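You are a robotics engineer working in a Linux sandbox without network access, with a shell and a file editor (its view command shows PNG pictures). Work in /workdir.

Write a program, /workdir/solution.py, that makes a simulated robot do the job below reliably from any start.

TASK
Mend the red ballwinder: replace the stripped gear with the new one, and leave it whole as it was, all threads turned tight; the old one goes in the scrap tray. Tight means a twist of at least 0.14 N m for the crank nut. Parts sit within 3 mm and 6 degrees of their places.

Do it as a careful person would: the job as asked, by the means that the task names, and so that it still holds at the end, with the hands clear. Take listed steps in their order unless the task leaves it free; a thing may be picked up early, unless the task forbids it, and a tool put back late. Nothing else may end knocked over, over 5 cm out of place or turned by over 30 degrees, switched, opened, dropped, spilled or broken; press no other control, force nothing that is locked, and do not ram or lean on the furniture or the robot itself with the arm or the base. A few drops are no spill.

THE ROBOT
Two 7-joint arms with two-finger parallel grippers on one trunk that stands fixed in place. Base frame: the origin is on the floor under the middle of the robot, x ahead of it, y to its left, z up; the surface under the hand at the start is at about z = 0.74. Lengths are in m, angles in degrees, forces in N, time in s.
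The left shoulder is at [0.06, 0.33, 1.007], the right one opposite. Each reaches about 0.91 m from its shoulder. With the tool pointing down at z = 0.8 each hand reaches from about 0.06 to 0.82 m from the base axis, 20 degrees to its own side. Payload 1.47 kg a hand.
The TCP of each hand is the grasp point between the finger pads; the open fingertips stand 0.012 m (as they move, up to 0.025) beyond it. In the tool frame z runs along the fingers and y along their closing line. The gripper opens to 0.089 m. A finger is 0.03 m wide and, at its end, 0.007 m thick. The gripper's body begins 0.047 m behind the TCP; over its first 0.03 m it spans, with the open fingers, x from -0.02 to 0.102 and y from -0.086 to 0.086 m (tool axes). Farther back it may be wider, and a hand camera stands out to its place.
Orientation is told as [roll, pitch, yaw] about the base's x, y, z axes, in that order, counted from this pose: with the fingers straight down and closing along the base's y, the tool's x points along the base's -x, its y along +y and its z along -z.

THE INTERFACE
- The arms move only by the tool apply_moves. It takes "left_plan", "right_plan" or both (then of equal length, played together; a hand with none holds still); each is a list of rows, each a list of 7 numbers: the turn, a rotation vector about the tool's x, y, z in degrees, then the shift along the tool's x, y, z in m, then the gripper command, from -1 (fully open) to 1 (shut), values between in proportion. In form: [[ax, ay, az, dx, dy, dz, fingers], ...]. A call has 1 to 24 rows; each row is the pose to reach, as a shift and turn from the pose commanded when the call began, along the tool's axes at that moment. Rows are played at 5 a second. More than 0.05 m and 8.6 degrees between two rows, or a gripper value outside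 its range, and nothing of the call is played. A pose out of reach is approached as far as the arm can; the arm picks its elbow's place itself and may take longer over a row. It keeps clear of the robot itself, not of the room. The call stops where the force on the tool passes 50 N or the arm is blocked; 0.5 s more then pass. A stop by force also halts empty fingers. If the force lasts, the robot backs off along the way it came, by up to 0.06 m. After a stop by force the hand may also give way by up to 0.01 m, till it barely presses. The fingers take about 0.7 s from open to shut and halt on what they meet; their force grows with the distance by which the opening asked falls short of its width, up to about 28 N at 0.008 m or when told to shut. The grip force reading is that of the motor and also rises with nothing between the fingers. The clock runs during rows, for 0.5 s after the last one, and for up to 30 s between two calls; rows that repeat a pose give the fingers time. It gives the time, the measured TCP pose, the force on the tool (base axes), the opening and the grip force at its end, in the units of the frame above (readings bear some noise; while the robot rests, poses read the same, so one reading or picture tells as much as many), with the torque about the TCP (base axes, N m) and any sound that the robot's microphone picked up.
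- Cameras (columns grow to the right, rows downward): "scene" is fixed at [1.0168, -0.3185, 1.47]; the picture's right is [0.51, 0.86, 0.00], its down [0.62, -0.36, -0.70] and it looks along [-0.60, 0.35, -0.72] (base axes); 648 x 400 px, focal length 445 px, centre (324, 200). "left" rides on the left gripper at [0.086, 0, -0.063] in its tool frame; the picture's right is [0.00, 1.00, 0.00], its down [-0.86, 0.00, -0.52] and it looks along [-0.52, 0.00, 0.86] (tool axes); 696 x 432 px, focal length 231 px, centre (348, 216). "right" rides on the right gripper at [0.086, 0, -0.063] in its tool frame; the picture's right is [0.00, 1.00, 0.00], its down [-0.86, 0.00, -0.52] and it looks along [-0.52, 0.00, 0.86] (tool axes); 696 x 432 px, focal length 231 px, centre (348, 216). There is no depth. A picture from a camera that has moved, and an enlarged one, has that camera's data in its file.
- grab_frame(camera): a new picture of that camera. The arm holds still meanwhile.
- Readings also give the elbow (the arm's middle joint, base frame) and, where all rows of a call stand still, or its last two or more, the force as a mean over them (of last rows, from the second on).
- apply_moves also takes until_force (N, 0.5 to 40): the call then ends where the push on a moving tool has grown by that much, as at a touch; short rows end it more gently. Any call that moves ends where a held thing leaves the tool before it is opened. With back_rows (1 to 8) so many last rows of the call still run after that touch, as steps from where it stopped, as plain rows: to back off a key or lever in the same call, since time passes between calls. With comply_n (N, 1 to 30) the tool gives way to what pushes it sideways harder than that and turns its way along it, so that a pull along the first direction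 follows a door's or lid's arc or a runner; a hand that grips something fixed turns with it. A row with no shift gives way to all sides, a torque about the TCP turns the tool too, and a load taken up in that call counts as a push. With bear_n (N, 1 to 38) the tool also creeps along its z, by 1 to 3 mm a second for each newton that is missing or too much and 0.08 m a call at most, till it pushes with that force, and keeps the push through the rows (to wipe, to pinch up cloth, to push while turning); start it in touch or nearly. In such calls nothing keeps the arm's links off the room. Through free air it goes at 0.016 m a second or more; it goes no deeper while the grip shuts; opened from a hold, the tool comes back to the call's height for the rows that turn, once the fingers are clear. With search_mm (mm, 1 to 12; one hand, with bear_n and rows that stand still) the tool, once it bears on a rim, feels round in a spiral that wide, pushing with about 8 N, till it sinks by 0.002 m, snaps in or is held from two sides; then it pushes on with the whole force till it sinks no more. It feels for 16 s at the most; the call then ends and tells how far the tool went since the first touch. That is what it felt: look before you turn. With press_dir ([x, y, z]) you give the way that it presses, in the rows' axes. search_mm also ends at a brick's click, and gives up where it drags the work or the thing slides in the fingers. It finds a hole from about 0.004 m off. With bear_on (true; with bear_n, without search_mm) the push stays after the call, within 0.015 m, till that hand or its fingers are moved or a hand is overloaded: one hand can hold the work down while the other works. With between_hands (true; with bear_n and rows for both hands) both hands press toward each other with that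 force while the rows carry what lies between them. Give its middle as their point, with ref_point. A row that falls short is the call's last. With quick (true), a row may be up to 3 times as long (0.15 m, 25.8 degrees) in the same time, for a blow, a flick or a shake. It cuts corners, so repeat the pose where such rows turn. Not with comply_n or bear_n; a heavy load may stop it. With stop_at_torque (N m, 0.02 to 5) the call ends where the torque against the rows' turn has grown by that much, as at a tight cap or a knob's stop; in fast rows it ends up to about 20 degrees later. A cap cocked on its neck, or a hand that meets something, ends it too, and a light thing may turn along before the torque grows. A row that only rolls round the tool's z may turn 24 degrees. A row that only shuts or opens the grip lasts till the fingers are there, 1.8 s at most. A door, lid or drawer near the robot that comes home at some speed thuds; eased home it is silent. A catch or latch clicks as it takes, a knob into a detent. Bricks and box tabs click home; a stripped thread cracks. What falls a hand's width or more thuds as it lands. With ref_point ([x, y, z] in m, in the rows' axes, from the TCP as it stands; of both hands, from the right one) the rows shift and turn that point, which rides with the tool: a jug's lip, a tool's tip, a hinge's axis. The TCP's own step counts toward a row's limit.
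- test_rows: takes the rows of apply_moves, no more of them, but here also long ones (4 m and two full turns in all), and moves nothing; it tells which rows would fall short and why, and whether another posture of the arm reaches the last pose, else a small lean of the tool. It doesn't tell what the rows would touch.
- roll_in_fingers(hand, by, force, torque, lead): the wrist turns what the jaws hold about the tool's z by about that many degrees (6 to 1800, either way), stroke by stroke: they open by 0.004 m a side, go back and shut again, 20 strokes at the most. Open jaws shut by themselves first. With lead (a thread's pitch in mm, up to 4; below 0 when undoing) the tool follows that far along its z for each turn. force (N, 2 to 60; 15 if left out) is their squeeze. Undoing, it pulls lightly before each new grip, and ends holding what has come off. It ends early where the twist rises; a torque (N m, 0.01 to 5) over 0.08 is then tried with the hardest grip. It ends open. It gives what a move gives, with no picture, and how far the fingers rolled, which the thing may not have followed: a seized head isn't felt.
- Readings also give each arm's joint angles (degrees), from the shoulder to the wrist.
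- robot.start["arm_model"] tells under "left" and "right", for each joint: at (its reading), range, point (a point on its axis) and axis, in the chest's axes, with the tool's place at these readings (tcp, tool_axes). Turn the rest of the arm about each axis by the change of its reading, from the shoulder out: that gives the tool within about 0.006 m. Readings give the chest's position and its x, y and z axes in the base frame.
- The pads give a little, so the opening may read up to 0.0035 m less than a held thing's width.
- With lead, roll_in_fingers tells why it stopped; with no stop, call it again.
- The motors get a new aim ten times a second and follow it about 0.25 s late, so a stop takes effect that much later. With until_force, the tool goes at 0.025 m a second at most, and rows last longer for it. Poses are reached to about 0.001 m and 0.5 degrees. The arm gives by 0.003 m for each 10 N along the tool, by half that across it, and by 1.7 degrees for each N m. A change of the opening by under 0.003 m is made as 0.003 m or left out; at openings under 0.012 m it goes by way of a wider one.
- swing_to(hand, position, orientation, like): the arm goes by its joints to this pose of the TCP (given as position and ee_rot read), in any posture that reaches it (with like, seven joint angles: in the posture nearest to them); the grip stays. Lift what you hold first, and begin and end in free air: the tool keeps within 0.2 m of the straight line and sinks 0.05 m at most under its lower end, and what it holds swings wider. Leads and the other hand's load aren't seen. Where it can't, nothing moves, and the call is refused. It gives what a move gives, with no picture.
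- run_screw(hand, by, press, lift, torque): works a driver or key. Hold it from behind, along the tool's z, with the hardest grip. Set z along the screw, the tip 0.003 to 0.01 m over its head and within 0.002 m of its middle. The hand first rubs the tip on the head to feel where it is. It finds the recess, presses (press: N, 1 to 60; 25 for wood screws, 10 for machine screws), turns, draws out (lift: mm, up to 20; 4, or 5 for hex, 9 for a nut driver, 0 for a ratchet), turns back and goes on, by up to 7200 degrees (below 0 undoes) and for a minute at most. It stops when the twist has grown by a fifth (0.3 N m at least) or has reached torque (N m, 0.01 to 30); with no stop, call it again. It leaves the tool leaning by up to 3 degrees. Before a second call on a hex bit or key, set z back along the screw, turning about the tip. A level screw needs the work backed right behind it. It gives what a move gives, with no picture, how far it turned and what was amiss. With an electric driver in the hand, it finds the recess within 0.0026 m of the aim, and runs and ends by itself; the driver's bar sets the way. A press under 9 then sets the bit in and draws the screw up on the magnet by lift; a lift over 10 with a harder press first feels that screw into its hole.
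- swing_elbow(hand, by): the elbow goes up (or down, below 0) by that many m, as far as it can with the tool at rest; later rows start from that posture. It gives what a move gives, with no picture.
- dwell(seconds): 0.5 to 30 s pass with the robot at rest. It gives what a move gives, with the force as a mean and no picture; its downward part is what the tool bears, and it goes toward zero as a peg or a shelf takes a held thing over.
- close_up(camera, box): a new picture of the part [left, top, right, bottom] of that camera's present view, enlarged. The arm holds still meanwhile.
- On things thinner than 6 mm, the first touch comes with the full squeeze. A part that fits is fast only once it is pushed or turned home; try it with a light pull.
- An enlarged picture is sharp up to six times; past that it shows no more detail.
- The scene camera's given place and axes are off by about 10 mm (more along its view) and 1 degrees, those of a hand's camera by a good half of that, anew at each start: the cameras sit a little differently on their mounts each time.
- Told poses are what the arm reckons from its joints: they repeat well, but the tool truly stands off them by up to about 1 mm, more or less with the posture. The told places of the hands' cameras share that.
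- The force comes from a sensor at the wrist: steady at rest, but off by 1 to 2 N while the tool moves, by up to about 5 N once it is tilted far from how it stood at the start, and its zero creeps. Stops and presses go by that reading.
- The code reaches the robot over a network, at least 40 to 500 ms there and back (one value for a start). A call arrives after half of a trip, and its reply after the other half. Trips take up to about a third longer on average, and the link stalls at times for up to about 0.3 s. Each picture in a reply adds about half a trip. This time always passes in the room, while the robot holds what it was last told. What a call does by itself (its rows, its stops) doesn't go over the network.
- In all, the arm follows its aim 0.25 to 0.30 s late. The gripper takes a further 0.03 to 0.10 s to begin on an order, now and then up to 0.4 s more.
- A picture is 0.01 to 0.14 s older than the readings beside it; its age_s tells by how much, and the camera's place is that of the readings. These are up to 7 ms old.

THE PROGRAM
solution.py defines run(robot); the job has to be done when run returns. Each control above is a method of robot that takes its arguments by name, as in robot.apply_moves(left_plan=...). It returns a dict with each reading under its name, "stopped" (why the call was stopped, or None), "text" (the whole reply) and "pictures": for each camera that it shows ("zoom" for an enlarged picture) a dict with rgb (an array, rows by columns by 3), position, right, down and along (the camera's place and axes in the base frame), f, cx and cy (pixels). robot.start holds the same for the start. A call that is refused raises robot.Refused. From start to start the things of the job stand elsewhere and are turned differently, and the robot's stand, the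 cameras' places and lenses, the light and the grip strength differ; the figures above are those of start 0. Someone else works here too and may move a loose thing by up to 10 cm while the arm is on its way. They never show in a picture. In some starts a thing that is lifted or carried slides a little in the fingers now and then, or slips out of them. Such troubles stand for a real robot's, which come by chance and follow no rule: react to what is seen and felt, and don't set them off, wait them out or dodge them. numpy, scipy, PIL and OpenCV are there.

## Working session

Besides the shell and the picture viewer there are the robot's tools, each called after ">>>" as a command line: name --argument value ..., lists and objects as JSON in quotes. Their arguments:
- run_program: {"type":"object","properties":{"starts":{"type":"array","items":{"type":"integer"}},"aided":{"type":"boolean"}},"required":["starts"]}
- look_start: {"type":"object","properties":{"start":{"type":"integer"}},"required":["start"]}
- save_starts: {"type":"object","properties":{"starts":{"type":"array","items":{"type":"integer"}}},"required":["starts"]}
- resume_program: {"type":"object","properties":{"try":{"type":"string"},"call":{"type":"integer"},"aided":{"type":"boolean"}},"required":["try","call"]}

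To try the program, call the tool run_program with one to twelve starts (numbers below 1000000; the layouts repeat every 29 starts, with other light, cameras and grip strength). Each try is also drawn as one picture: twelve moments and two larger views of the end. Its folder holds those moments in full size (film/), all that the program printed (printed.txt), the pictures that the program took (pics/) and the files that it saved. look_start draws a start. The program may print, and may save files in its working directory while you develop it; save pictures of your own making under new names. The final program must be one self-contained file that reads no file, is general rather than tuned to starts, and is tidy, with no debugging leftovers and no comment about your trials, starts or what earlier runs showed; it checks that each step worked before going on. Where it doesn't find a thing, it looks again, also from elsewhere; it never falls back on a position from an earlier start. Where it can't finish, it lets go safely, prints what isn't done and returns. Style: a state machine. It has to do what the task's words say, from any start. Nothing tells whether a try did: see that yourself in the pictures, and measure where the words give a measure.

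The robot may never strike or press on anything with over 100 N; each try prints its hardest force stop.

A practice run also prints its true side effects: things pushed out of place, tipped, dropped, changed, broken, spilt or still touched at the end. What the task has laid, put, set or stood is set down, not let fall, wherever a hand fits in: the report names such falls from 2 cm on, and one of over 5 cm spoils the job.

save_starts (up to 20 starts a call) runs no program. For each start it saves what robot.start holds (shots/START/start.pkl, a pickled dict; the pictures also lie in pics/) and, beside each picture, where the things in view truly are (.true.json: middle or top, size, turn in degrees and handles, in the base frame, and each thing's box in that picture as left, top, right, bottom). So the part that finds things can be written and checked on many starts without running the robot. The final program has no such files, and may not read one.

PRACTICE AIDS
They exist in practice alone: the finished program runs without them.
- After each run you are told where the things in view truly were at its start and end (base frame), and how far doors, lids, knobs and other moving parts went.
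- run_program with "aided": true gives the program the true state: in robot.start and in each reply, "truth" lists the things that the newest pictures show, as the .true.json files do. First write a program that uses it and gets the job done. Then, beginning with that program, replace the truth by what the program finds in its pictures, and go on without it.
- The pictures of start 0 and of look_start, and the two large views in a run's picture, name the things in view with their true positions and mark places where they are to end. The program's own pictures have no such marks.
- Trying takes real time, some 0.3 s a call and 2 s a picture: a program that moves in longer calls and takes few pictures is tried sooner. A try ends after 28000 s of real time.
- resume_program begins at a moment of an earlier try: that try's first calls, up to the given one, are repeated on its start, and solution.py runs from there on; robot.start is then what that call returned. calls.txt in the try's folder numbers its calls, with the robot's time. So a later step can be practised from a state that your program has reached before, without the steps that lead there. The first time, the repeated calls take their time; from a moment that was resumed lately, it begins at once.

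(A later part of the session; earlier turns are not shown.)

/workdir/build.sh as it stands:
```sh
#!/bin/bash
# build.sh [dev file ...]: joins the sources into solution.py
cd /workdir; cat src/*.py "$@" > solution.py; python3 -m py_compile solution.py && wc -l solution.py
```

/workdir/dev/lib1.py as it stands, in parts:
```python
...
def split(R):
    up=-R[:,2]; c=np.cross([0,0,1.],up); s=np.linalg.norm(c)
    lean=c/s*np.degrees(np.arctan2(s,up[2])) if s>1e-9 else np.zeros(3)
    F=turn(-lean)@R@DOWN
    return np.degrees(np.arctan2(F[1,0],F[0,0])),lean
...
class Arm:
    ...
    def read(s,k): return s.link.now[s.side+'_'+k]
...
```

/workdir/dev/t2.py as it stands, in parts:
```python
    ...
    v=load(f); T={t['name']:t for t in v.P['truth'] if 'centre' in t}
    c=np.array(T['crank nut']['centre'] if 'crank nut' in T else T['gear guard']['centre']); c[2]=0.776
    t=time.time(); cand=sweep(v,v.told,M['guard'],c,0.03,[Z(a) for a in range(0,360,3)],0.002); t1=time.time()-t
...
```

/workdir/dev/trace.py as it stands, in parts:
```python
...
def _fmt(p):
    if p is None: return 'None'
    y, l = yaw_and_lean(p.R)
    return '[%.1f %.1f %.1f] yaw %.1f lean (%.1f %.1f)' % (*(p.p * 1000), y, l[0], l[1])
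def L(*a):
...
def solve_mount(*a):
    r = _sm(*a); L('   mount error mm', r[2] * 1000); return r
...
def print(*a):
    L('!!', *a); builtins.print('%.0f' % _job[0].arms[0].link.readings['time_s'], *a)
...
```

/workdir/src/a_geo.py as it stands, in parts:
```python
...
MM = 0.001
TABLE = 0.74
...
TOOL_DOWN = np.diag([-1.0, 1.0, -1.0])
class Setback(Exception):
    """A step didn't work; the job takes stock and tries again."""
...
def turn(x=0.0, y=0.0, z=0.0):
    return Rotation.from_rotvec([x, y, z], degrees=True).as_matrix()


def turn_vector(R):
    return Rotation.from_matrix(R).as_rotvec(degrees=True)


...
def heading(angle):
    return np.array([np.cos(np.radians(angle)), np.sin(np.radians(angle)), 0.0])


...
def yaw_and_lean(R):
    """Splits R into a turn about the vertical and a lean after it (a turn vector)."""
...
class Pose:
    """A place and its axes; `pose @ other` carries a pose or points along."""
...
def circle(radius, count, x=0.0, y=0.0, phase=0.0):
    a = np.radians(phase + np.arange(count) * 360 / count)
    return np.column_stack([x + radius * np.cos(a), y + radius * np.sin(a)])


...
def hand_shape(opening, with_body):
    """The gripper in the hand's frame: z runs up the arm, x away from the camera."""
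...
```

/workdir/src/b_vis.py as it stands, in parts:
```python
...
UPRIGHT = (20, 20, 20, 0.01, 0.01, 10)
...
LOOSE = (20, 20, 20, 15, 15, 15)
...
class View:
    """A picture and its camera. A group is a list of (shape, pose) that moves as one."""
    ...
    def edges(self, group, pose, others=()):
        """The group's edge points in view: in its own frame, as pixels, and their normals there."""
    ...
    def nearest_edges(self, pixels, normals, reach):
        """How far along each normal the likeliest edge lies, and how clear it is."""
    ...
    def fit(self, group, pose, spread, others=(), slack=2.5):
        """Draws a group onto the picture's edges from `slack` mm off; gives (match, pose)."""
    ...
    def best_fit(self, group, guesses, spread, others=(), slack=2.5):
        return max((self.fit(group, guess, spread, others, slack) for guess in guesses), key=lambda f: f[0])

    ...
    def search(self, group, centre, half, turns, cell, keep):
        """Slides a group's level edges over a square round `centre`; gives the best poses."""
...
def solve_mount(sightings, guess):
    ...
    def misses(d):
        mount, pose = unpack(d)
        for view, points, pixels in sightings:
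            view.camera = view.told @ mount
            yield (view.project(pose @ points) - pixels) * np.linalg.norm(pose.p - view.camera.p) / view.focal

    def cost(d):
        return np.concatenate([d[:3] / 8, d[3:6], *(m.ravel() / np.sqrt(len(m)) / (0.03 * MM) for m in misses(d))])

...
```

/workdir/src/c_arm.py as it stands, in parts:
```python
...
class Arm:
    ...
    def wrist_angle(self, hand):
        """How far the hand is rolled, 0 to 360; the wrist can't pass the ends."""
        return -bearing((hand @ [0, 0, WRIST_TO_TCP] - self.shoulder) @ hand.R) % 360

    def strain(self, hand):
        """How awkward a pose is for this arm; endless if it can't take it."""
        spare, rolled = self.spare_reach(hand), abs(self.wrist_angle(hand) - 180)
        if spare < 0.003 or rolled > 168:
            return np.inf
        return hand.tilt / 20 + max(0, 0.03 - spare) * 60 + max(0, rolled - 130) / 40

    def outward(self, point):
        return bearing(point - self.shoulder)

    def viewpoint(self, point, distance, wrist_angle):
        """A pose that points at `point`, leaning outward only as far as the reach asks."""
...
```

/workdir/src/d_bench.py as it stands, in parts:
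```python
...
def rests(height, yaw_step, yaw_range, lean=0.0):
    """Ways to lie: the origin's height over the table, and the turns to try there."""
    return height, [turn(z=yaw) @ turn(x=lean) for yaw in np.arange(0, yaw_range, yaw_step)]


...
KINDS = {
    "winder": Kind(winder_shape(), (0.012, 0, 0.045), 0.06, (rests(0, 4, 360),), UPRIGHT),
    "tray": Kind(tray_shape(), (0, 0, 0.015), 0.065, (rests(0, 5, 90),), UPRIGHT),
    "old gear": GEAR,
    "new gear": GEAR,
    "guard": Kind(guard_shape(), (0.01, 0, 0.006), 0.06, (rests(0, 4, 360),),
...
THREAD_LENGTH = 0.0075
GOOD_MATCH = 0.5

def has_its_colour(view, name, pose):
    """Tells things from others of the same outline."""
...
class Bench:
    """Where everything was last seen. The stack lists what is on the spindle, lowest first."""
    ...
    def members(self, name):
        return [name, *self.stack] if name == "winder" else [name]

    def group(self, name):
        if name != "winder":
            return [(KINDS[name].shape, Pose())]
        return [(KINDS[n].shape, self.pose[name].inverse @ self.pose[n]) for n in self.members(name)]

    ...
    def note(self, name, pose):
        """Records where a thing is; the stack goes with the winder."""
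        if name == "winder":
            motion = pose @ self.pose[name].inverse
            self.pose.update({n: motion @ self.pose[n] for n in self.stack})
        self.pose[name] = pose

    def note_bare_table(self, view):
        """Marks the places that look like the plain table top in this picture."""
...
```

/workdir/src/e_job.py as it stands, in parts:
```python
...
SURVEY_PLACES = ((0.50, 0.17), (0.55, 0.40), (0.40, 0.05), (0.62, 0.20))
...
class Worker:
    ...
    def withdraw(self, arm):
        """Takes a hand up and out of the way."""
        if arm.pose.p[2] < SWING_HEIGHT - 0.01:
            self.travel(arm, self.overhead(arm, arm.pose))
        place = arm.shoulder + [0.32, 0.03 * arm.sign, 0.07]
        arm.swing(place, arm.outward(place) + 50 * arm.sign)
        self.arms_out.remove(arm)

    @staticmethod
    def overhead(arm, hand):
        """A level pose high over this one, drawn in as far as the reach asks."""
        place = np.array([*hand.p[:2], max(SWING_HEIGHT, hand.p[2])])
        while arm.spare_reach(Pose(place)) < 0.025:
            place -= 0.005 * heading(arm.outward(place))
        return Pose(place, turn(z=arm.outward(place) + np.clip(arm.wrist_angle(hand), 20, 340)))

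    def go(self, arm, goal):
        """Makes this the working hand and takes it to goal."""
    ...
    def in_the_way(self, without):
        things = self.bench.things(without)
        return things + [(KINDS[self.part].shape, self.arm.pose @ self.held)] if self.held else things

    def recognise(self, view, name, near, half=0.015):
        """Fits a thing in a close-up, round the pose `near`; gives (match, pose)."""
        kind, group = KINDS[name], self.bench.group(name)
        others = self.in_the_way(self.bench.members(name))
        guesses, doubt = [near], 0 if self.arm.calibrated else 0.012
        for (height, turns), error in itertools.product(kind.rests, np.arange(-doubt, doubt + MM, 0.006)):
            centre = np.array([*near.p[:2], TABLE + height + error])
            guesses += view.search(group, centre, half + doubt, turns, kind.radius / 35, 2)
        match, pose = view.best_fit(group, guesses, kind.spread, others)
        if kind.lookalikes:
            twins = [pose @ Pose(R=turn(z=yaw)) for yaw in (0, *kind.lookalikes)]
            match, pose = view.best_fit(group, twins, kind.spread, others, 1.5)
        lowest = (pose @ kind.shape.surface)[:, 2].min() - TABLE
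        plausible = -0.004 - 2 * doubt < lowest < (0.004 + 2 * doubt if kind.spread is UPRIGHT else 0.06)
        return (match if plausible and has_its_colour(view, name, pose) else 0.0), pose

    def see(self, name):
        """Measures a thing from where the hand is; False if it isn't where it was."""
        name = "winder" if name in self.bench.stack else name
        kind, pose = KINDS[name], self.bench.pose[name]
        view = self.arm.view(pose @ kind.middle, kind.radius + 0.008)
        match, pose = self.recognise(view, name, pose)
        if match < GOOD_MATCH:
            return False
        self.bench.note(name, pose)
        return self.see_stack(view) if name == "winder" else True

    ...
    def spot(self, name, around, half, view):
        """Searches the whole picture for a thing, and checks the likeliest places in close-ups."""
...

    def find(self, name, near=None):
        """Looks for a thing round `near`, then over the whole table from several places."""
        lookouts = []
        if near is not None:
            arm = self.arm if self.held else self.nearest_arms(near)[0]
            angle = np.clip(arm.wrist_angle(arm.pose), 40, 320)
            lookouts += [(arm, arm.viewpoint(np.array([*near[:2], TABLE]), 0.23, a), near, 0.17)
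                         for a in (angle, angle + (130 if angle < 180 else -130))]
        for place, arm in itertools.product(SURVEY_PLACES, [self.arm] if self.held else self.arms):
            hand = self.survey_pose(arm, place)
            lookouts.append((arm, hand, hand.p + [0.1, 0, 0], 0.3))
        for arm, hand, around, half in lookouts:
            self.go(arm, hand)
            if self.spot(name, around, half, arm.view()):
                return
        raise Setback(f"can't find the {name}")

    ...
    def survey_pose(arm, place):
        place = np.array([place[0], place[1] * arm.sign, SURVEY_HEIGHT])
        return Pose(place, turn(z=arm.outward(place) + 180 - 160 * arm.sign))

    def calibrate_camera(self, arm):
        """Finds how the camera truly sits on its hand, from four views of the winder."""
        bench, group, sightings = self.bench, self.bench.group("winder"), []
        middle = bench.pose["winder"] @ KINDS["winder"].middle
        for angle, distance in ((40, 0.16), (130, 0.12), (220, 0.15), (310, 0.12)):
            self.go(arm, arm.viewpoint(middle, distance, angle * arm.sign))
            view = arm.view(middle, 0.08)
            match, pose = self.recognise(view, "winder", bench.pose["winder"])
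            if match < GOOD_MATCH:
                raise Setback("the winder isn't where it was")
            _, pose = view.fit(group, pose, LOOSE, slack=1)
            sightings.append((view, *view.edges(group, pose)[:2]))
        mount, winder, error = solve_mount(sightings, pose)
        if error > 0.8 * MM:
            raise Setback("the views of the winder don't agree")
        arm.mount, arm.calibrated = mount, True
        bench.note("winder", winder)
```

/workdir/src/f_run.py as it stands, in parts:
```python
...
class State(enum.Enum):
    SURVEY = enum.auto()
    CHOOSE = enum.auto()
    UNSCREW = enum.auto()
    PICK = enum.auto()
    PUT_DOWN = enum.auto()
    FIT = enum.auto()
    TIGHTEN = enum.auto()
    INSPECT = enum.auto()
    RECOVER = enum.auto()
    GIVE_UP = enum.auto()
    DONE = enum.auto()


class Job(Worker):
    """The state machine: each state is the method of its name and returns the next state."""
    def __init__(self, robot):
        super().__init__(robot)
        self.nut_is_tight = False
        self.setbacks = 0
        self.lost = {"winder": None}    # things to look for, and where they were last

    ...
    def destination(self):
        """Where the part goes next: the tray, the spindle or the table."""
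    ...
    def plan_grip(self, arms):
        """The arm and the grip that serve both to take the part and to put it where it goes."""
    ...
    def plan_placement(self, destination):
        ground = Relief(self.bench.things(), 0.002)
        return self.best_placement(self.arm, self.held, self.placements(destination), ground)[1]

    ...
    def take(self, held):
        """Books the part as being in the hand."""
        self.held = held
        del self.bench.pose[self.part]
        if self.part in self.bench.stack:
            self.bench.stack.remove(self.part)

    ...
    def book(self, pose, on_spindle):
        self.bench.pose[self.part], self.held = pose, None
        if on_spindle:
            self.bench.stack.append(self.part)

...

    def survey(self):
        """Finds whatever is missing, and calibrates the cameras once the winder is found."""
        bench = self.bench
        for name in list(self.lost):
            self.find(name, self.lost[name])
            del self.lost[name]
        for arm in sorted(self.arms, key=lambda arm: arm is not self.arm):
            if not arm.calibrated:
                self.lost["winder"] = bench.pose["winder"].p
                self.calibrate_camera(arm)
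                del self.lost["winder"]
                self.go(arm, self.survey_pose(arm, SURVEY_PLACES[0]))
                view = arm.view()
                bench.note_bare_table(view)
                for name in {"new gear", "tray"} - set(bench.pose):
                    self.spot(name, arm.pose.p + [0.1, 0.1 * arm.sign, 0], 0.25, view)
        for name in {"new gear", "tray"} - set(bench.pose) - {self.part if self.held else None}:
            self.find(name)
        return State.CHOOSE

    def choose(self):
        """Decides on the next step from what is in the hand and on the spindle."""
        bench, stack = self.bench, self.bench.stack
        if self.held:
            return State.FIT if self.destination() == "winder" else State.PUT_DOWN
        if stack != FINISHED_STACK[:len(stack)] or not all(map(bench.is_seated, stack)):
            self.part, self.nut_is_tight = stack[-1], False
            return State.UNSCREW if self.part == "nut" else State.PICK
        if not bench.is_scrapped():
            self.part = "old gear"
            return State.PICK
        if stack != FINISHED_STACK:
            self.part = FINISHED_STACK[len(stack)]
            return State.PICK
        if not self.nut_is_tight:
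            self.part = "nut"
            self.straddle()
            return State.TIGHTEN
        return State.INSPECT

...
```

```bash
cd /workdir && wc -l src/*.py dev/trace.py && cat > dev/tv.py <<'E'
import sys,pickle,glob,time,json
sys.path.insert(0,'/workdir'); from mont import mont
exec(compile(''.join(open(f).read() for f in sorted(glob.glob('/workdir/src/*.py'))),'src','exec'))
np.set_printoptions(precision=4,suppress=True,linewidth=170)
def fmt(p):
    y,l=yaw_and_lean(p.R); return '[%.1f %.1f %.1f] yaw %.1f lean (%.1f %.1f)'%(*(p.p*1000),y,l[0],l[1])
def load(f,mount=Pose(),width=None,tool=None):
    P=pickle.load(open(f,'rb')); w=P.get('width',width or .0888)
    tool=Pose(P['tool'][0],P['tool'][1]@TOOL_DOWN) if 'tool' in P else tool or Pose([0,0,5])
    v=View(P,mount,(hand_shape(round(w,3),False),tool)); v.P=P; v.name='/'.join(f.split('/')[-2:]).replace('my_','').replace('.pkl','')
    v.T={t['name']:t for t in (P.get('truth') or []) if 'centre' in t}
    return v
def shot(run,n):
    """a picture saved by trace.py: (view, record, bench)"""
    f='/workdir/runs/%s/my_%03d'%(run,n); d=pickle.load(open(f+'.pkl','rb')); P=dict(d['P']); P['rgb']=cv2.imread(f+'.jpg')[:,:,::-1].copy()
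    v=View(P,Pose(*d['mount']),(hand_shape(round(d['opening'],3),False),Pose(*d['hand']))); v.P=P; v.name='%s/%d'%(run,n)
    v.T={t['name']:t for t in (d.get('truth') or []) if 'centre' in t}
    b=Bench(); b.pose={k:Pose(*p) for k,p in d['poses'].items()}; b.stack=d['stack']
    return v,d,b
def draw(v,group,pose,others=(),sc=1,im=None,txt=''):
    if im is None: im=cv2.resize(v.P['rgb'][:,:,::-1].copy(),None,fx=sc,fy=sc,interpolation=cv2.INTER_CUBIC)
    X,u,n=v.edges(group,pose,others)
    if len(X):
        off,w=v.nearest_edges(u,n,3)
        for q,o,ww in zip(u,off,w):
            cv2.circle(im,tuple(((q*sc-.5)*16).astype(int).tolist()),14,(0,255,0) if ww>.3 and abs(o)<1 else (255,0,255) if ww>.3 else (255,128,0),-1,cv2.LINE_AA,4)
    cv2.putText(im,v.name+' '+txt,(3,14),0,.5,(0,255,0),1)
    return im
E
cat > dev/t12.py <<'E'
exec(open('/workdir/dev/tv.py').read())
class FakeArm:
    calibrated=False
class W(Worker):
    def __init__(s): s.bench=Bench(); s.arm=FakeArm(); s.held=None; s.part=None
for s in (1,3,6,8,10,16,25,28):
    d=f'/workdir/runs/010_start{s}/'
    w=W(); out=[]
    vs=[load(d+f'my_cal{i}.pkl') for i in range(1,5)]
    side=vs[0].P['side']
    for sd in ('left','right'):
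        v=load(d+f'my_over_{sd}.pkl'); t=time.time(); g=w.bench.group('winder'); k=KINDS['winder']
        gs=v.search(g,np.array([0.6,0.17 if sd=='left' else -0.17,TABLE]),0.3,k.rests[0][1],k.radius/22,6)
        fits=sorted((v.fit(g,x,k.spread,slack=4) for x in gs),key=lambda f:-f[0])
        print(s,sd,[round(f[0],2) for f in fits],fmt(fits[0][1]),has_its_colour(v,'winder',fits[0][1]),'%.1fs'%(time.time()-t))
        if sd==side: first=fits[0][1]
    w.bench.note('winder',first); sight=[]; t=time.time()
    for v in vs:
        m,p=w.recognise(v,'winder',w.bench.pose['winder']); m2,p=v.fit(g,p,LOOSE,slack=1); out.append((round(m,2),round(m2,2))); sight.append((v,*v.edges(g,p)[:2]))
    mount,pose,err=solve_mount(sight,p)
    print('   ',out,mount.p*1000,turn_vector(mount.R),fmt(pose),'err %.2f'%(err*1000),vs[0].T['crank nut']['centre'],'%.1fs'%(time.time()-t))
P=pickle.load(open('/workdir/dev/Pall.pkl','rb')); print({k:np.round(v,2) for k,v in P.items() if k.startswith('m')})
E
python3 dev/t12.py
```

```text
  292 src/a_geo.py
  177 src/b_vis.py
  174 src/c_arm.py
  166 src/d_bench.py
  246 src/e_job.py
  399 src/f_run.py
   71 dev/trace.py
 1525 total
1 left [np.float64(0.84), np.float64(0.45), np.float64(0.44), np.float64(0.42), np.float64(0.36), np.float64(0.36)] [700.9 100.8 731.4] yaw 85.6 lean (-0.0 -0.0) True 1.3s
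1 right [np.float64(0.73), np.float64(0.44), np.float64(0.38), np.float64(0.35), np.float64(0.34), np.float64(0.32)] [685.2 111.6 735.9] yaw 85.6 lean (-0.0 0.0) True 1.2s
    [(np.float64(0.77), np.float64(0.78)), (np.float64(0.72), np.float64(0.78)), (0.0, np.float64(0.75)), (np.float64(0.68), np.float64(0.71))] [ -3.2591  -0.9987 -12.3655] [ 0.4286  2.878  -4.5292] [690.0 106.4 740.0] yaw 90.9 lean (0.0 0.0) err 0.26 [0.689, 0.105, 0.81] 14.8s
3 left [np.float64(0.78), np.float64(0.34), np.float64(0.33), np.float64(0.33), np.float64(0.31), np.float64(0.29)] [565.2 82.3 753.1] yaw -76.8 lean (-0.0 -0.0) True 1.3s
3 right [np.float64(0.73), np.float64(0.34), np.float64(0.34), np.float64(0.31), np.float64(0.3), np.float64(0.3)] [575.0 80.9 739.3] yaw -76.3 lean (-0.0 -0.0) True 1.3s
    [(np.float64(0.73), np.float64(0.76)), (np.float64(0.66), np.float64(0.69)), (np.float64(0.71), np.float64(0.79)), (np.float64(0.69), np.float64(0.75))] [-5.0876 -4.8282  8.6292] [-0.3464  0.8734 -0.4877] [568.9 79.5 740.0] yaw -76.1 lean (0.0 0.0) err 0.18 [0.569, 0.079, 0.81] 14.6s
6 left [np.float64(0.78), np.float64(0.42), np.float64(0.41), np.float64(0.39), np.float64(0.38), np.float64(0.37)] [727.0 74.6 738.7] yaw 113.2 lean (-0.0 0.0) True 1.3s
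6 right [np.float64(0.74), np.float64(0.43), np.float64(0.4), np.float64(0.38), np.float64(0.36), np.float64(0.32)] [715.7 73.8 734.7] yaw 112.7 lean (0.0 0.0) True 1.3s
    [(np.float64(0.81), np.float64(0.82)), (np.float64(0.7), np.float64(0.75)), (np.float64(0.71), np.float64(0.72)), (np.float64(0.7), np.float64(0.71))] [-1.3888 -7.6301 -3.0113] [-0.2602 -0.715   0.7436] [718.6 70.5 740.0] yaw 112.5 lean (0.0 0.0) err 0.25 [0.719, 0.071, 0.81] 14.5s
8 left [np.float64(0.78), np.float64(0.39), np.float64(0.37), np.float64(0.35), np.float64(0.35), np.float64(0.33)] [676.7 -87.8 738.9] yaw 122.3 lean (-0.0 0.0) True 1.2s
8 right [np.float64(0.8), np.float64(0.4), np.float64(0.37), np.float64(0.31), np.float64(0.3), np.float64(0.28)] [676.5 -88.2 750.2] yaw 122.4 lean (0.0 0.0) True 1.2s
    [(np.float64(0.72), np.float64(0.74)), (np.float64(0.73), np.float64(0.73)), (np.float64(0.67), np.float64(0.68)), (np.float64(0.74), np.float64(0.76))] [-0.2743 -2.1917 12.2726] [-0.1789  0.5356 -1.032 ] [682.9 -88.7 740.0] yaw 123.9 lean (0.0 0.0) err 0.23 [0.683, -0.089, 0.81] 15.1s
10 left [np.float64(0.78), np.float64(0.39), np.float64(0.36), np.float64(0.34), np.float64(0.32), np.float64(0.3)] [661.2 7.5 740.8] yaw 35.2 lean (0.0 -0.0) True 1.2s
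10 right [np.float64(0.71), np.float64(0.41), np.float64(0.36), np.float64(0.33), np.float64(0.31), np.float64(0.29)] [657.7 6.9 751.4] yaw 35.9 lean (0.0 -0.0) True 1.2s
    [(np.float64(0.73), np.float64(0.76)), (np.float64(0.69), np.float64(0.72)), (np.float64(0.7), np.float64(0.71)), (np.float64(0.77), np.float64(0.79))] [ 5.7363 -2.3225  1.6671] [-0.1616 -0.8717  0.9304] [662.1 10.2 740.0] yaw 34.4 lean (0.0 0.0) err 0.17 [0.662, 0.011, 0.81] 14.5s
16 left [np.float64(0.73), np.float64(0.37), np.float64(0.35), np.float64(0.32), np.float64(0.25), np.float64(0.25)] [606.9 65.8 747.5] yaw -4.1 lean (0.0 -0.0) True 1.3s
16 right [np.float64(0.73), np.float64(0.39), np.float64(0.37), np.float64(0.36), np.float64(0.36), np.float64(0.3)] [613.4 63.8 744.0] yaw -3.1 lean (-0.0 -0.0) True 1.2s
    [(np.float64(0.72), np.float64(0.75)), (np.float64(0.74), np.float64(0.75)), (np.float64(0.72), np.float64(0.74)), (np.float64(0.75), np.float64(0.79))] [ 2.4669 -4.326  10.0547] [-0.1724 -0.2977 -0.2065] [608.9 68.3 740.0] yaw -3.8 lean (0.0 0.0) err 0.23 [0.609, 0.069, 0.81] 14.3s
25 left [np.float64(0.72), np.float64(0.37), np.float64(0.32), np.float64(0.3), np.float64(0.29), np.float64(0.27)] [583.8 -117.9 733.6] yaw 142.0 lean (-0.0 0.0) True 1.3s
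25 right [np.float64(0.76), np.float64(0.38), np.float64(0.35), np.float64(0.35), np.float64(0.34), np.float64(0.31)] [588.1 -111.4 743.4] yaw 141.8 lean (0.0 0.0) True 1.3s
    [(np.float64(0.66), np.float64(0.69)), (np.float64(0.67), np.float64(0.74)), (np.float64(0.67), np.float64(0.74)), (np.float64(0.75), np.float64(0.79))] [-2.0292 -1.8503 -0.4244] [ 0.551  -0.2151 -0.4467] [583.6 -114.7 740.0] yaw 142.1 lean (0.0 0.0) err 0.15 [0.583, -0.115, 0.81] 14.4s
28 left [np.float64(0.72), np.float64(0.38), np.float64(0.37), np.float64(0.37), np.float64(0.34), np.float64(0.31)] [566.4 0.3 739.5] yaw -108.1 lean (-0.0 -0.0) True 1.2s
28 right [np.float64(0.81), np.float64(0.33), np.float64(0.31), np.float64(0.3), np.float64(0.28), np.float64(0.28)] [556.6 4.5 748.1] yaw -108.4 lean (0.0 -0.0) True 1.2s
    [(np.float64(0.74), np.float64(0.76)), (np.float64(0.76), np.float64(0.77)), (np.float64(0.79), np.float64(0.79)), (np.float64(0.7), np.float64(0.72))] [-3.8556  3.3577 -0.3292] [ 0.298   1.7568 -2.8369] [566.9 1.0 740.0] yaw -104.8 lean (0.0 0.0) err 0.23 [0.566, 0.001, 0.81] 15.3s
{'m1': array([  6.64,  -0.69, -12.47,   0.48,  -0.24,   0.47]), 'm6': array([-3.25, -7.7 , -3.22, -0.32, -0.12, -0.23]), 'm8': array([ 2.16, -2.71, 12.06, -0.34, -0.35,  0.35]), 'm16': array([ 1.82, -4.25,  9.72, -0.16, -0.08, -0.47]), 'm28': array([ 1.65,  3.07, -0.64,  0.24, -0.2 ,  0.3 ]), 'm0': array([ 6.81,  0.17, 14.31, -0.07, -0.25,  0.01])}
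```

```bash
cd /workdir && cat > dev/ed.py <<'E'
def sub(f,a,b):
    f='/workdir/src/'+{'a':'a_geo','b':'b_vis','c':'c_arm','d':'d_bench','e':'e_job','f':'f_run'}.get(f,f)+'.py'
    s=open(f).read(); assert s.count(a)==1,(f,s.count(a),a); open(f,'w').write(s.replace(a,b))
def between(f,a,b,new):
    """replaces from the start of a up to (not including) b"""
    f='/workdir/src/'+{'a':'a_geo','b':'b_vis','c':'c_arm','d':'d_bench','e':'e_job','f':'f_run'}.get(f,f)+'.py'
    s=open(f).read(); assert s.count(a)==1,(f,s.count(a),a); i=s.index(a); j=s.index(b,i+1) if b else len(s); open(f,'w').write(s[:i]+new+s[j:])
E
python3 - <<'E'
import sys; sys.path.insert(0,'/workdir/dev')
from ed import *
sub('b','[d[:3] / 8, d[3:6], *(m.ravel() / np.sqrt(len(m)) / (0.03 * MM) for m in misses(d))]','[d[:3] / 8, d[3:6] / 0.5, *(m.ravel() / np.sqrt(len(m)) / (0.08 * MM) for m in misses(d))]')
between('e','    def recognise(','    def see(self','''    def recognise(self, view, name, near):
        """Fits a thing in a close-up, round the pose `near`; gives (match, pose)."""
        kind, group = KINDS[name], self.bench.group(name)
        others = self.in_the_way(self.bench.members(name))
        floor, doubt = (TABLE, 0.004) if self.arm.calibrated else (near.p[2], 0.02)
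        match, pose = view.fit(group, near, kind.spread, others)
        if match < SURE_MATCH:
            guesses = [near]
            for height, turns in kind.rests:
                centre = np.array([*near.p[:2], floor + height])
                guesses += view.search(group, centre, 0.012 + doubt, turns, kind.radius / 35, 2)
            match, pose = view.best_fit(group, guesses, kind.spread, others)
        if kind.lookalikes:
            twins = [pose @ Pose(R=turn(z=yaw)) for yaw in (0, *kind.lookalikes)]
            match, pose = view.best_fit(group, twins, kind.spread, others, 1.5)
        lowest = (pose @ kind.shape.surface)[:, 2].min() - floor
        plausible = -doubt < lowest < (doubt if kind.spread is UPRIGHT else 0.06)
        return (match if plausible and has_its_colour(view, name, pose) else 0.0), pose

''')
sub('d','GOOD_MATCH = 0.5','GOOD_MATCH, SURE_MATCH = 0.5, 0.68')
between('e','    def find(','    @staticmethod\n    def survey_pose','''    def find(self, name, near=None, arms=None):
        """Looks for a thing round `near`, then over the whole table from several places."""
        arms = [self.arm] if self.held else arms or self.arms
        lookouts = []
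        if near is not None:
            near = np.array([*near[:2], TABLE])
            arm = min(arms, key=lambda a: np.linalg.norm(near - a.shoulder) - 0.1 * (a in self.arms_out))
            angle = np.clip(arm.wrist_angle(arm.pose), 40, 320)
            lookouts += [(arm, arm.viewpoint(near, 0.22, a), near, 0.17)
                         for a in (angle, angle + (130 if angle < 180 else -130))]
        for place, arm in itertools.product(SURVEY_PLACES, arms):
            hand = self.survey_pose(arm, place)
            lookouts.append((arm, hand, hand.p + [0.1, 0, 0], 0.3))
        for arm, hand, around, half in lookouts:
            self.go(arm, hand)
            if self.spot(name, around, half, arm.view()):
                return
        raise Setback(f"can't find the {name}")

''')
between('e','    def calibrate_camera(',None,'''    def calibrate_camera(self, arm):
        """Finds how the camera truly sits on its hand, from four views of the winder."""
        bench, group, sightings = self.bench, self.bench.group("winder"), []
        middle = bench.pose["winder"] @ KINDS["winder"].middle
        aside = heading(arm.outward(middle) + 90)
        for angle, shift, distance in ((40, 0.04, 0.15), (130, -0.03, 0.125), (220, 0.03, 0.14), (310, -0.04, 0.125)):
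            self.go(arm, arm.viewpoint(middle + shift * aside, distance, angle * arm.sign))
            view = arm.view(middle, 0.075)
            match, pose = self.recognise(view, "winder", bench.pose["winder"])
            if match < GOOD_MATCH:
                raise Setback("the winder isn't where it was")
            _, pose = view.fit(group, pose, LOOSE, slack=1)
            sightings.append((view, *view.edges(group, pose)[:2]))
        mount, winder, error = solve_mount(sightings, pose)
        if error > 0.8 * MM:
            raise Setback("the views of the winder don't agree")
        arm.mount, arm.calibrated = mount, True
        bench.note("winder", winder)
''')
between('f','    def survey(self):','    def choose(','''    def survey(self):
        """Calibrates each camera on the winder and looks over its side of the table."""
        bench = self.bench
        for arm in [arm for arm in self.arms if not arm.calibrated]:
            self.find("winder", bench.pose["winder"].p if bench.pose["winder"].p.any() else None, [arm])
            self.calibrate_camera(arm)
            self.go(arm, self.survey_pose(arm, SURVEY_PLACES[0]))
            view = arm.view()
            bench.note_bare_table(view)
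            for name in [name for name in self.lost if self.spot(name, arm.pose.p + [0.1, 0.1 * arm.sign, 0], 0.25, view)]:
                del self.lost[name]
        return State.SEARCH

    def search(self):
        """Finds the things whose place isn't known."""
        for name, near in list(self.lost.items()):
            self.find(name, near)
            del self.lost[name]
        return State.CHOOSE

''')
sub('f','self.lost = {"winder": None}    # things to look for, and where they were last','self.lost = {"new gear": None, "tray": None}    # things to look for, and where they were last')
sub('f','    CHOOSE = enum.auto()\n','    SEARCH = enum.auto()\n    CHOOSE = enum.auto()\n')
E
cat > dev/t13.py <<'E'
# planning on the true layouts, with a kinematic stand-in for the robot
exec(open('/workdir/dev/tv.py').read())
class Fake:
    class Refused(Exception): pass
    def __init__(s,st): s.start=st
def truth(s):
    T={}
    for f in glob.glob(f'/workdir/shots/{s}/pics/*.true.json'):
        for t in json.load(open(f))['things']:
            if 'centre' in t: T[t['name']]=t
    return T
for s in range(29):
    T=truth(s); j=Job(Fake(pickle.load(open(f'/workdir/shots/{s}/start.pkl','rb')))); b=j.bench; b.bare[:]=True
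    if 'ballwinder base' not in T: continue
    w=T['ballwinder base']; yaw=w['yaw']; b.note('winder',Pose(np.array([*w['centre'][:2],TABLE])-0.045*heading(yaw),turn(z=yaw)))
    if 'new gear' in T: g=T['new gear']; b.pose['new gear']=Pose([*g['centre'][:2],0.748],turn(*(g['tilt']*heading(s*77)))@turn(z=g['yaw']))
    else: b.pose['new gear']=Pose([0.65,-0.25*np.sign(T['scrap tray']['centre'][1]),0.748])
    if 'scrap tray' in T: b.pose['tray']=Pose([*T['scrap tray']['centre'][:2],TABLE],turn(z=T['scrap tray']['yaw']))
    else: b.pose['tray']=Pose([0.7,-0.15*np.sign(b.pose['new gear'].p[1]),TABLE])
    out=[]; t=time.time(); j.nut_is_tight=True; j.arms_out=[j.arms[1]]
    for i in range(14):
        j.nut_is_tight=True; st=j.choose()
        if st is State.INSPECT: break
        try: arm,held=j.plan_grip(j.arms)
        except Setback as e: out.append(str(e)); break
        hand=b.pose[j.part]@held.inverse; j.arm=arm; j.arms_out=[arm]; j.take(held)
        arm.link.readings=dict(arm.link.readings); arm.link.readings[arm.side+'_position']=hand.p; arm.link.readings[arm.side+'_ee_rot']=Rotation.from_matrix(hand.R).as_euler('xyz',True)
        d=j.destination(); h=j.plan_placement(d)
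        if not h: d='table'; h=j.plan_placement(d)
        j.book(h@held,d=='winder')
        arm.link.readings[arm.side+'_position']=h.p; arm.link.readings[arm.side+'_ee_rot']=Rotation.from_matrix(h.R).as_euler('xyz',True)
        out.append('%s%s>%s p%.0f w%.0f/%.0f'%(arm.side[0].upper(),j.part[:3],d[:2],held.tilt,arm.wrist_angle(hand),arm.wrist_angle(h))+(' (%.2f,%.2f)'%tuple(h.p[:2]) if d=='table' else ''))
    print(s,'%.0fs'%(time.time()-t),' | '.join(out))
E
python3 dev/t13.py
```

```text
0 1s Rnut>ta p0 w298/286 (0.42,-0.04) | Rcra>ta p0 w298/300 (0.41,-0.12) | Lgua>ta p0 w94/98 (0.37,0.05) | Rold>tr p0 w58/80 | Lnew>wi p0 w65/200 | Lgua>wi p0 w98/94 | Rcra>wi p0 w300/298 | Rnut>wi p0 w301/58
1 1s Lnut>ta p0 w105/113 (0.56,0.06) | Lcra>ta p0 w15/57 (0.55,-0.02) | Lgua>ta p0 w104/118 (0.46,0.07) | Rold>tr p12 w186/207 | Lnew>wi p0 w115/75 | Lgua>wi p0 w118/104 | Lcra>wi p0 w57/15 | Lnut>wi p0 w53/255
2 1s Rnut>ta p0 w312/300 (0.46,-0.04) | Rcra>ta p0 w312/312 (0.45,-0.12) | Lgua>ta p0 w103/116 (0.36,-0.03) | Rold>tr p0 w57/76 | Lnew>wi p0 w120/104 | Lgua>wi p0 w116/103 | Rcra>wi p0 w312/312 | Rnut>wi p0 w300/72
3 1s Rnut>ta p0 w304/299 (0.44,0.04) | Rcra>ta p0 w154/138 (0.35,0.02) | Rgua>ta p0 w245/249 (0.44,-0.07) | Lold>tr p0 w309/299 | Rnew>wi p0 w55/154 | Rgua>wi p0 w249/245 | Rcra>wi p0 w138/154 | Rnut>wi p0 w209/214
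4 1s Rnut>ta p0 w302/294 (0.54,0.00) | Rcra>ta p0 w302/305 (0.53,-0.08) | Lgua>ta p0 w87/99 (0.45,0.01) | Rold>tr p0 w62/73 | Lnew>wi p0 w107/133 | Lgua>wi p0 w99/87 | Rcra>wi p0 w305/302 | Rnut>wi p0 w294/107
5 1s Rnut>ta p0 w301/294 (0.52,-0.02) | Rcra>ta p0 w346/306 (0.51,0.06) | Lgua>ta p0 w134/147 (0.42,-0.01) | Rold>tr p0 w76/87 | Lnew>wi p0 w238/149 | Lgua>wi p0 w147/134 | Rcra>wi p0 w306/346 | Rnut>wi p0 w309/166
6 1s Lnut>ta p0 w180/187 (0.58,0.04) | Lcra>ta p6 w46/55 (0.60,-0.04) | Lgua>ta p0 w134/151 (0.50,-0.01) | Rold>tr p12 w187/205 | Lnew>wi p6 w93/179 | Lgua>wi p0 w151/134 | Lcra>wi p6 w55/46 | Lnut>wi p0 w52/210
7 1s Rnut>ta p0 w303/292 (0.42,-0.04) | Rcra>ta p0 w303/293 (0.45,0.04) | Lgua>ta p0 w99/116 (0.36,-0.11) | Rold>tr p0 w63/84 | Lnew>wi p0 w72/100 | Lgua>wi p0 w116/99 | Rcra>wi p0 w293/303 | Rnut>wi p0 w307/63
8 1s Rnut>ta p0 w311/303 (0.54,-0.06) | Rcra>ta p0 w191/202 (0.48,0.01) | Rgua>ta p0 w100/102 (0.55,-0.15) | Rold>tr p0 w101/107 | Lnew>wi p12 w309/170 | Rgua>wi p0 w102/100 | Rcra>wi p0 w202/191 | Rnut>wi p0 w123/131
9 1s Rnut>ta p0 w302/291 (0.48,-0.04) | Rcra>ta p0 w317/308 (0.41,-0.06) | Lgua>ta p0 w107/109 (0.42,0.05) | Rold>tr p0 w62/81 | Lnew>wi p0 w199/63 | Lgua>wi p0 w109/107 | Rcra>wi p0 w308/317 | Rnut>wi p0 w306/77
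10 1s Lnut>ta p0 w274/281 (0.54,0.00) | Lcra>ta p0 w334/309 (0.52,0.07) | Lgua>ta p0 w63/78 (0.45,-0.01) | Rold>tr p0 w292/305 | Lnew>wi p6 w176/153 | Lgua>wi p0 w78/63 | Rcra>wi p0 w240/277 | Rnut>wi p0 w272/127
11 1s Rnut>ta p0 w299/292 (0.52,-0.02) | Lcra>ta p0 w43/48 (0.45,0.00) | Lgua>ta p0 w132/148 (0.46,-0.09) | Rold>tr p0 w74/93 | Lnew>wi p0 w237/88 | Lgua>wi p0 w148/132 | Lcra>wi p0 w48/43 | Lnut>wi p0 w48/58
12 1s Rnut>ta p0 w308/300 (0.54,0.00) | Rcra>ta p0 w173/172 (0.53,-0.08) | Rgua>ta p0 w82/68 (0.44,0.01) | Rold>tr p0 w68/86 | Lnew>wi p6 w120/51 | Lgua>wi p0 w150/139 | Lcra>wi p6 w59/51 | Rnut>wi p0 w90/143
13 1s Lnut>ta p0 w86/93 (0.54,0.02) | Lcra>ta p0 w176/189 (0.47,-0.00) | Lgua>ta p0 w85/88 (0.49,0.11) | Rold>tr p6 w179/200 | Lnew>wi p0 w245/86 | Lgua>wi p0 w88/85 | Lcra>wi p0 w189/176 | Lnut>wi p0 w183/176
14 1s Rnut>ta p0 w303/298 (0.48,0.02) | Rcra>ta p0 w318/312 (0.51,0.10) | Lgua>ta p0 w108/118 (0.40,0.09) | Rold>tr p0 w63/82 | Lnew>wi p0 w211/94 | Lgua>wi p0 w118/108 | Rcra>wi p0 w312/318 | Rnut>wi p0 w298/303
15 1s Rnut>ta p0 w299/290 (0.46,-0.02) | Rcra>ta p0 w299/288 (0.45,0.06) | Lgua>ta p0 w92/106 (0.37,-0.01) | Rold>tr p0 w59/72 | Lnew>wi p0 w70/63 | Lgua>wi p0 w106/92 | Rcra>wi p0 w288/299 | Rnut>wi p0 w305/59
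16 1s Rnut>ta p0 w291/286 (0.48,0.04) | Rcra>ta p0 w231/238 (0.46,-0.05) | Rgua>ta p0 w322/309 (0.39,0.04) | Rold>tr p0 w291/311 | Lnew>wi p0 w296/292 | Rgua>wi p0 w309/322 | Rcra>wi p0 w238/231 | Rnut>wi p0 w226/81
17 1s Lnut>ta p0 w306/314 (0.52,0.04) | Lcra>ta p0 w186/207 (0.45,-0.02) | Lgua>ta p0 w277/284 (0.44,0.09) | Lold>tr p0 w291/276 | Rnew>wi p6 w212/173 | Lgua>wi p0 w284/277 | Lcra>wi p0 w207/186 | Lnut>wi p0 w134/126
18 1s Rnut>ta p0 w298/289 (0.44,0.00) | Rcra>ta p0 w313/311 (0.39,-0.06) | Lgua>ta p0 w109/116 (0.36,0.07) | Rold>tr p0 w58/80 | Lnew>wi p0 w75/184 | Lgua>wi p0 w116/109 | Rcra>wi p0 w311/313 | Rnut>wi p0 w304/73
19 1s Rnut>ta p0 w296/288 (0.52,-0.02) | Rcra>ta p0 w236/241 (0.50,-0.11) | Rgua>ta p0 w327/312 (0.43,-0.02) | Rold>tr p0 w281/302 | Lnew>wi p0 w79/70 | Rgua>wi p0 w312/327 | Rcra>wi p0 w241/236 | Rnut>wi p0 w243/251
20 1s Rnut>ta p0 w304/292 (0.38,-0.02) | Rcra>ta p0 w319/307 (0.41,0.06) | Lgua>ta p0 w119/135 (0.38,-0.11) | Rold>tr p0 w64/83 | Lnew>wi p12 w185/71 | Lgua>wi p0 w135/119 | Rcra>wi p0 w307/319 | Rnut>wi p0 w307/79
21 1s Rnut>ta p0 w306/299 (0.52,-0.02) | Rcra>ta p0 w306/298 (0.55,0.06) | Rgua>ta p0 w36/48 (0.44,0.05) | Rold>tr p0 w51/66 | Lnew>wi p0 w122/124 | Lgua>wi p0 w129/93 | Rcra>wi p0 w298/306 | Rnut>wi p0 w299/156
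22 1s Rnut>ta p0 w309/296 (0.44,-0.04) | Rcra>ta p0 w294/295 (0.42,-0.12) | Lgua>ta p0 w87/80 (0.51,0.05) | Rold>tr p0 w54/62 | Lnew>wi p0 w93/58 | Lgua>wi p0 w80/87 | Rcra>wi p0 w295/294 | Rnut>wi p0 w296/309
23 1s Rnut>ta p0 w297/292 (0.42,0.04) | Rcra>ta p0 w237/231 (0.40,0.11) | Rgua>ta p0 w328/295 (0.37,-0.04) | Rold>tr p0 w282/307 | Lnew>wi p0 w82/79 | Rgua>wi p0 w295/328 | Rcra>wi p0 w231/237 | Rnut>wi p0 w232/87
24 1s Rnut>ta p0 w311/302 (0.52,-0.04) | Rcra>ta p0 w326/315 (0.55,0.04) | Rgua>ta p0 w55/65 (0.44,0.03) | Rold>tr p0 w86/93 | Lnew>wi p6 w62/173 | Rgua>wi p0 w65/55 | Rcra>wi p0 w315/326 | Rnut>wi p0 w302/56
25 1s Rnut>ta p0 w300/282 (0.40,-0.04) | Lcra>ta p0 w92/98 (0.42,-0.13) | Lgua>ta p0 w182/180 (0.39,0.07) | Rold>tr p0 w120/136 | Lnew>wi p6 w186/90 | Lgua>wi p0 w180/182 | Lcra>wi p0 w98/92 | Lnut>wi p0 w69/272
26 1s Rnut>ta p0 w311/300 (0.52,-0.06) | Rcra>ta p0 w311/303 (0.45,-0.08) | Rgua>ta p0 w41/48 (0.46,0.03) | Rold>tr p0 w56/76 | Lnew>wi p12 w71/189 | Rgua>wi p0 w48/41 | Rcra>wi p0 w303/311 | Rnut>wi p0 w300/71
27 1s Rnut>ta p0 w304/296 (0.44,0.02) | Rcra>ta p0 w259/265 (0.42,-0.07) | Lgua>ta p0 w54/62 (0.37,0.08) | Rold>tr p0 w64/83 | Lnew>wi p6 w205/267 | Lgua>wi p0 w62/54 | Rcra>wi p0 w265/259 | Rnut>wi p0 w266/274
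28 1s Rnut>ta p0 w309/301 (0.44,0.00) | Rcra>ta p0 w129/105 (0.35,0.02) | Rgua>ta p0 w219/215 (0.38,-0.09) | Lold>tr p0 w285/265 | Rnew>wi p0 w276/219 | Rgua>wi p0 w215/219 | Rcra>wi p0 w105/129 | Rnut>wi p0 w76/84
```

```bash
cd /workdir && python3 - <<'E'
import sys; sys.path.insert(0,'/workdir/dev')
from ed import *
sub('c','max(0, rolled - 130) / 40','(max(0, rolled - 125) / 30) ** 2')
E
./build.sh dev/trace.py
```

```text
1532 solution.py
```

>>> run_program --starts '[0,8]' --aided true

```text
start 0: the program ran to its end; ended at 347 s after 173 calls; force stops 0; side effects: none; picture: runs/011_start0/film.png
truly, at the start (base frame, m): ballwinder base middle [0.572, -0.045, 0.798], turned 55.0 degrees; new gear middle [0.601, 0.236, 0.765], turned -50.0 degrees; gear guard middle [0.552, -0.074, 0.78], turned 55.0 degrees; ballwinder crank middle [0.562, -0.092, 0.81], turned 55.0 degrees; crank nut middle [0.547, -0.082, 0.81], turned 55.0 degrees; scrap tray top [0.648, -0.279, 0.744], turned 88.0 degrees; scrap tray middle [0.648, -0.279, 0.75], turned 88.0 degrees; small yellow t-shirt middle [0.678, -0.47, 0.751], its own corners (two of the hem, then the upper outer ends) [[0.644, -0.363, 0.754], [0.72, -0.359, 0.748], [0.743, -0.436, 0.749], [0.611, -0.444, 0.751]], the middle of its top edge [0.667, -0.359, 0.75], 27% lying open
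truly, at the end (base frame, m): ballwinder base middle [0.572, -0.045, 0.798], turned 55.0 degrees; new gear middle [0.601, 0.236, 0.765], turned -50.0 degrees; gear guard middle [0.552, -0.074, 0.78], turned 55.0 degrees; ballwinder crank middle [0.562, -0.092, 0.81], turned 55.0 degrees; crank nut middle [0.547, -0.082, 0.81], turned 55.0 degrees; scrap tray top [0.648, -0.279, 0.744], turned 88.0 degrees; scrap tray middle [0.648, -0.279, 0.75], turned 88.0 degrees; repair board middle [0.635, 0.203, 0.751], turned 96.0 degrees
22 SURVEY: the winder isn't where it was
45 SURVEY: the winder isn't where it was
68 SURVEY: the winder isn't where it was
92 SURVEY: the winder isn't where it was
114 SURVEY: the winder isn't where it was
137 SURVEY: the winder isn't where it was
160 SURVEY: the winder isn't where it was
182 SURVEY: the winder isn't where it was
205 SURVEY: the winder isn't where it was
228 SURVEY: the winder isn't where it was
250 SURVEY: the winder isn't where it was
274 SURVEY: the winder isn't where it was
296 SURVEY: the winder isn't where it was
318 SURVEY: the winder isn't where it was
341 SURVEY: the winder isn't where it was
341 Not done: the new gear isn't fitted; the nut isn't tight; the old gear isn't in the tray

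start 8: the program ran to its end; ended at 566 s after 245 calls; force stops 0; side effects: none; picture: runs/011_start8/film.png
truly, at the start (base frame, m): ballwinder base middle [0.659, -0.051, 0.798], turned 122.0 degrees; new gear middle [0.747, 0.204, 0.764], turned 157.0 degrees; gear guard middle [0.678, -0.081, 0.78], turned 122.0 degrees; ballwinder crank middle [0.699, -0.079, 0.81], turned 122.0 degrees; crank nut middle [0.683, -0.089, 0.81], turned 122.0 degrees; stripped gear middle [0.683, -0.089, 0.779], turned 122.0 degrees; scrap tray top [0.756, -0.281, 0.744], turned 95.0 degrees
truly, at the end (base frame, m): ballwinder base middle [0.659, -0.051, 0.798], turned 122.0 degrees; new gear middle [0.747, 0.204, 0.764], turned 157.0 degrees; gear guard middle [0.535, -0.152, 0.744], turned 122.0 degrees; ballwinder crank middle [0.491, 0.021, 0.764], turned 152.0 degrees; crank nut middle [0.54, -0.06, 0.747], turned 177.0 degrees; stripped gear middle [0.44, -0.061, 0.756], turned 120.0 degrees; scrap tray top [0.756, -0.281, 0.744], turned 95.0 degrees
427 PUT_DOWN: something is in the way of the old gear
435 PUT_DOWN: something is in the way of the old gear
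438 PUT_DOWN: the tray isn't where it was
453 PUT_DOWN: something is in the way of the old gear
461 PUT_DOWN: something is in the way of the old gear
469 PUT_DOWN: something is in the way of the old gear
477 PUT_DOWN: something is in the way of the old gear
485 PUT_DOWN: something is in the way of the old gear
493 PUT_DOWN: something is in the way of the old gear
501 PUT_DOWN: something is in the way of the old gear
509 PUT_DOWN: something is in the way of the old gear
517 PUT_DOWN: something is in the way of the old gear
525 PUT_DOWN: something is in the way of the old gear
533 PUT_DOWN: something is in the way of the old gear
541 PUT_DOWN: something is in the way of the old gear
541 Not done: the new gear isn't fitted; the guard isn't fitted; the crank isn't fitted; the nut isn't fitted; the nut isn't tight; the old gear isn't in the tray
```

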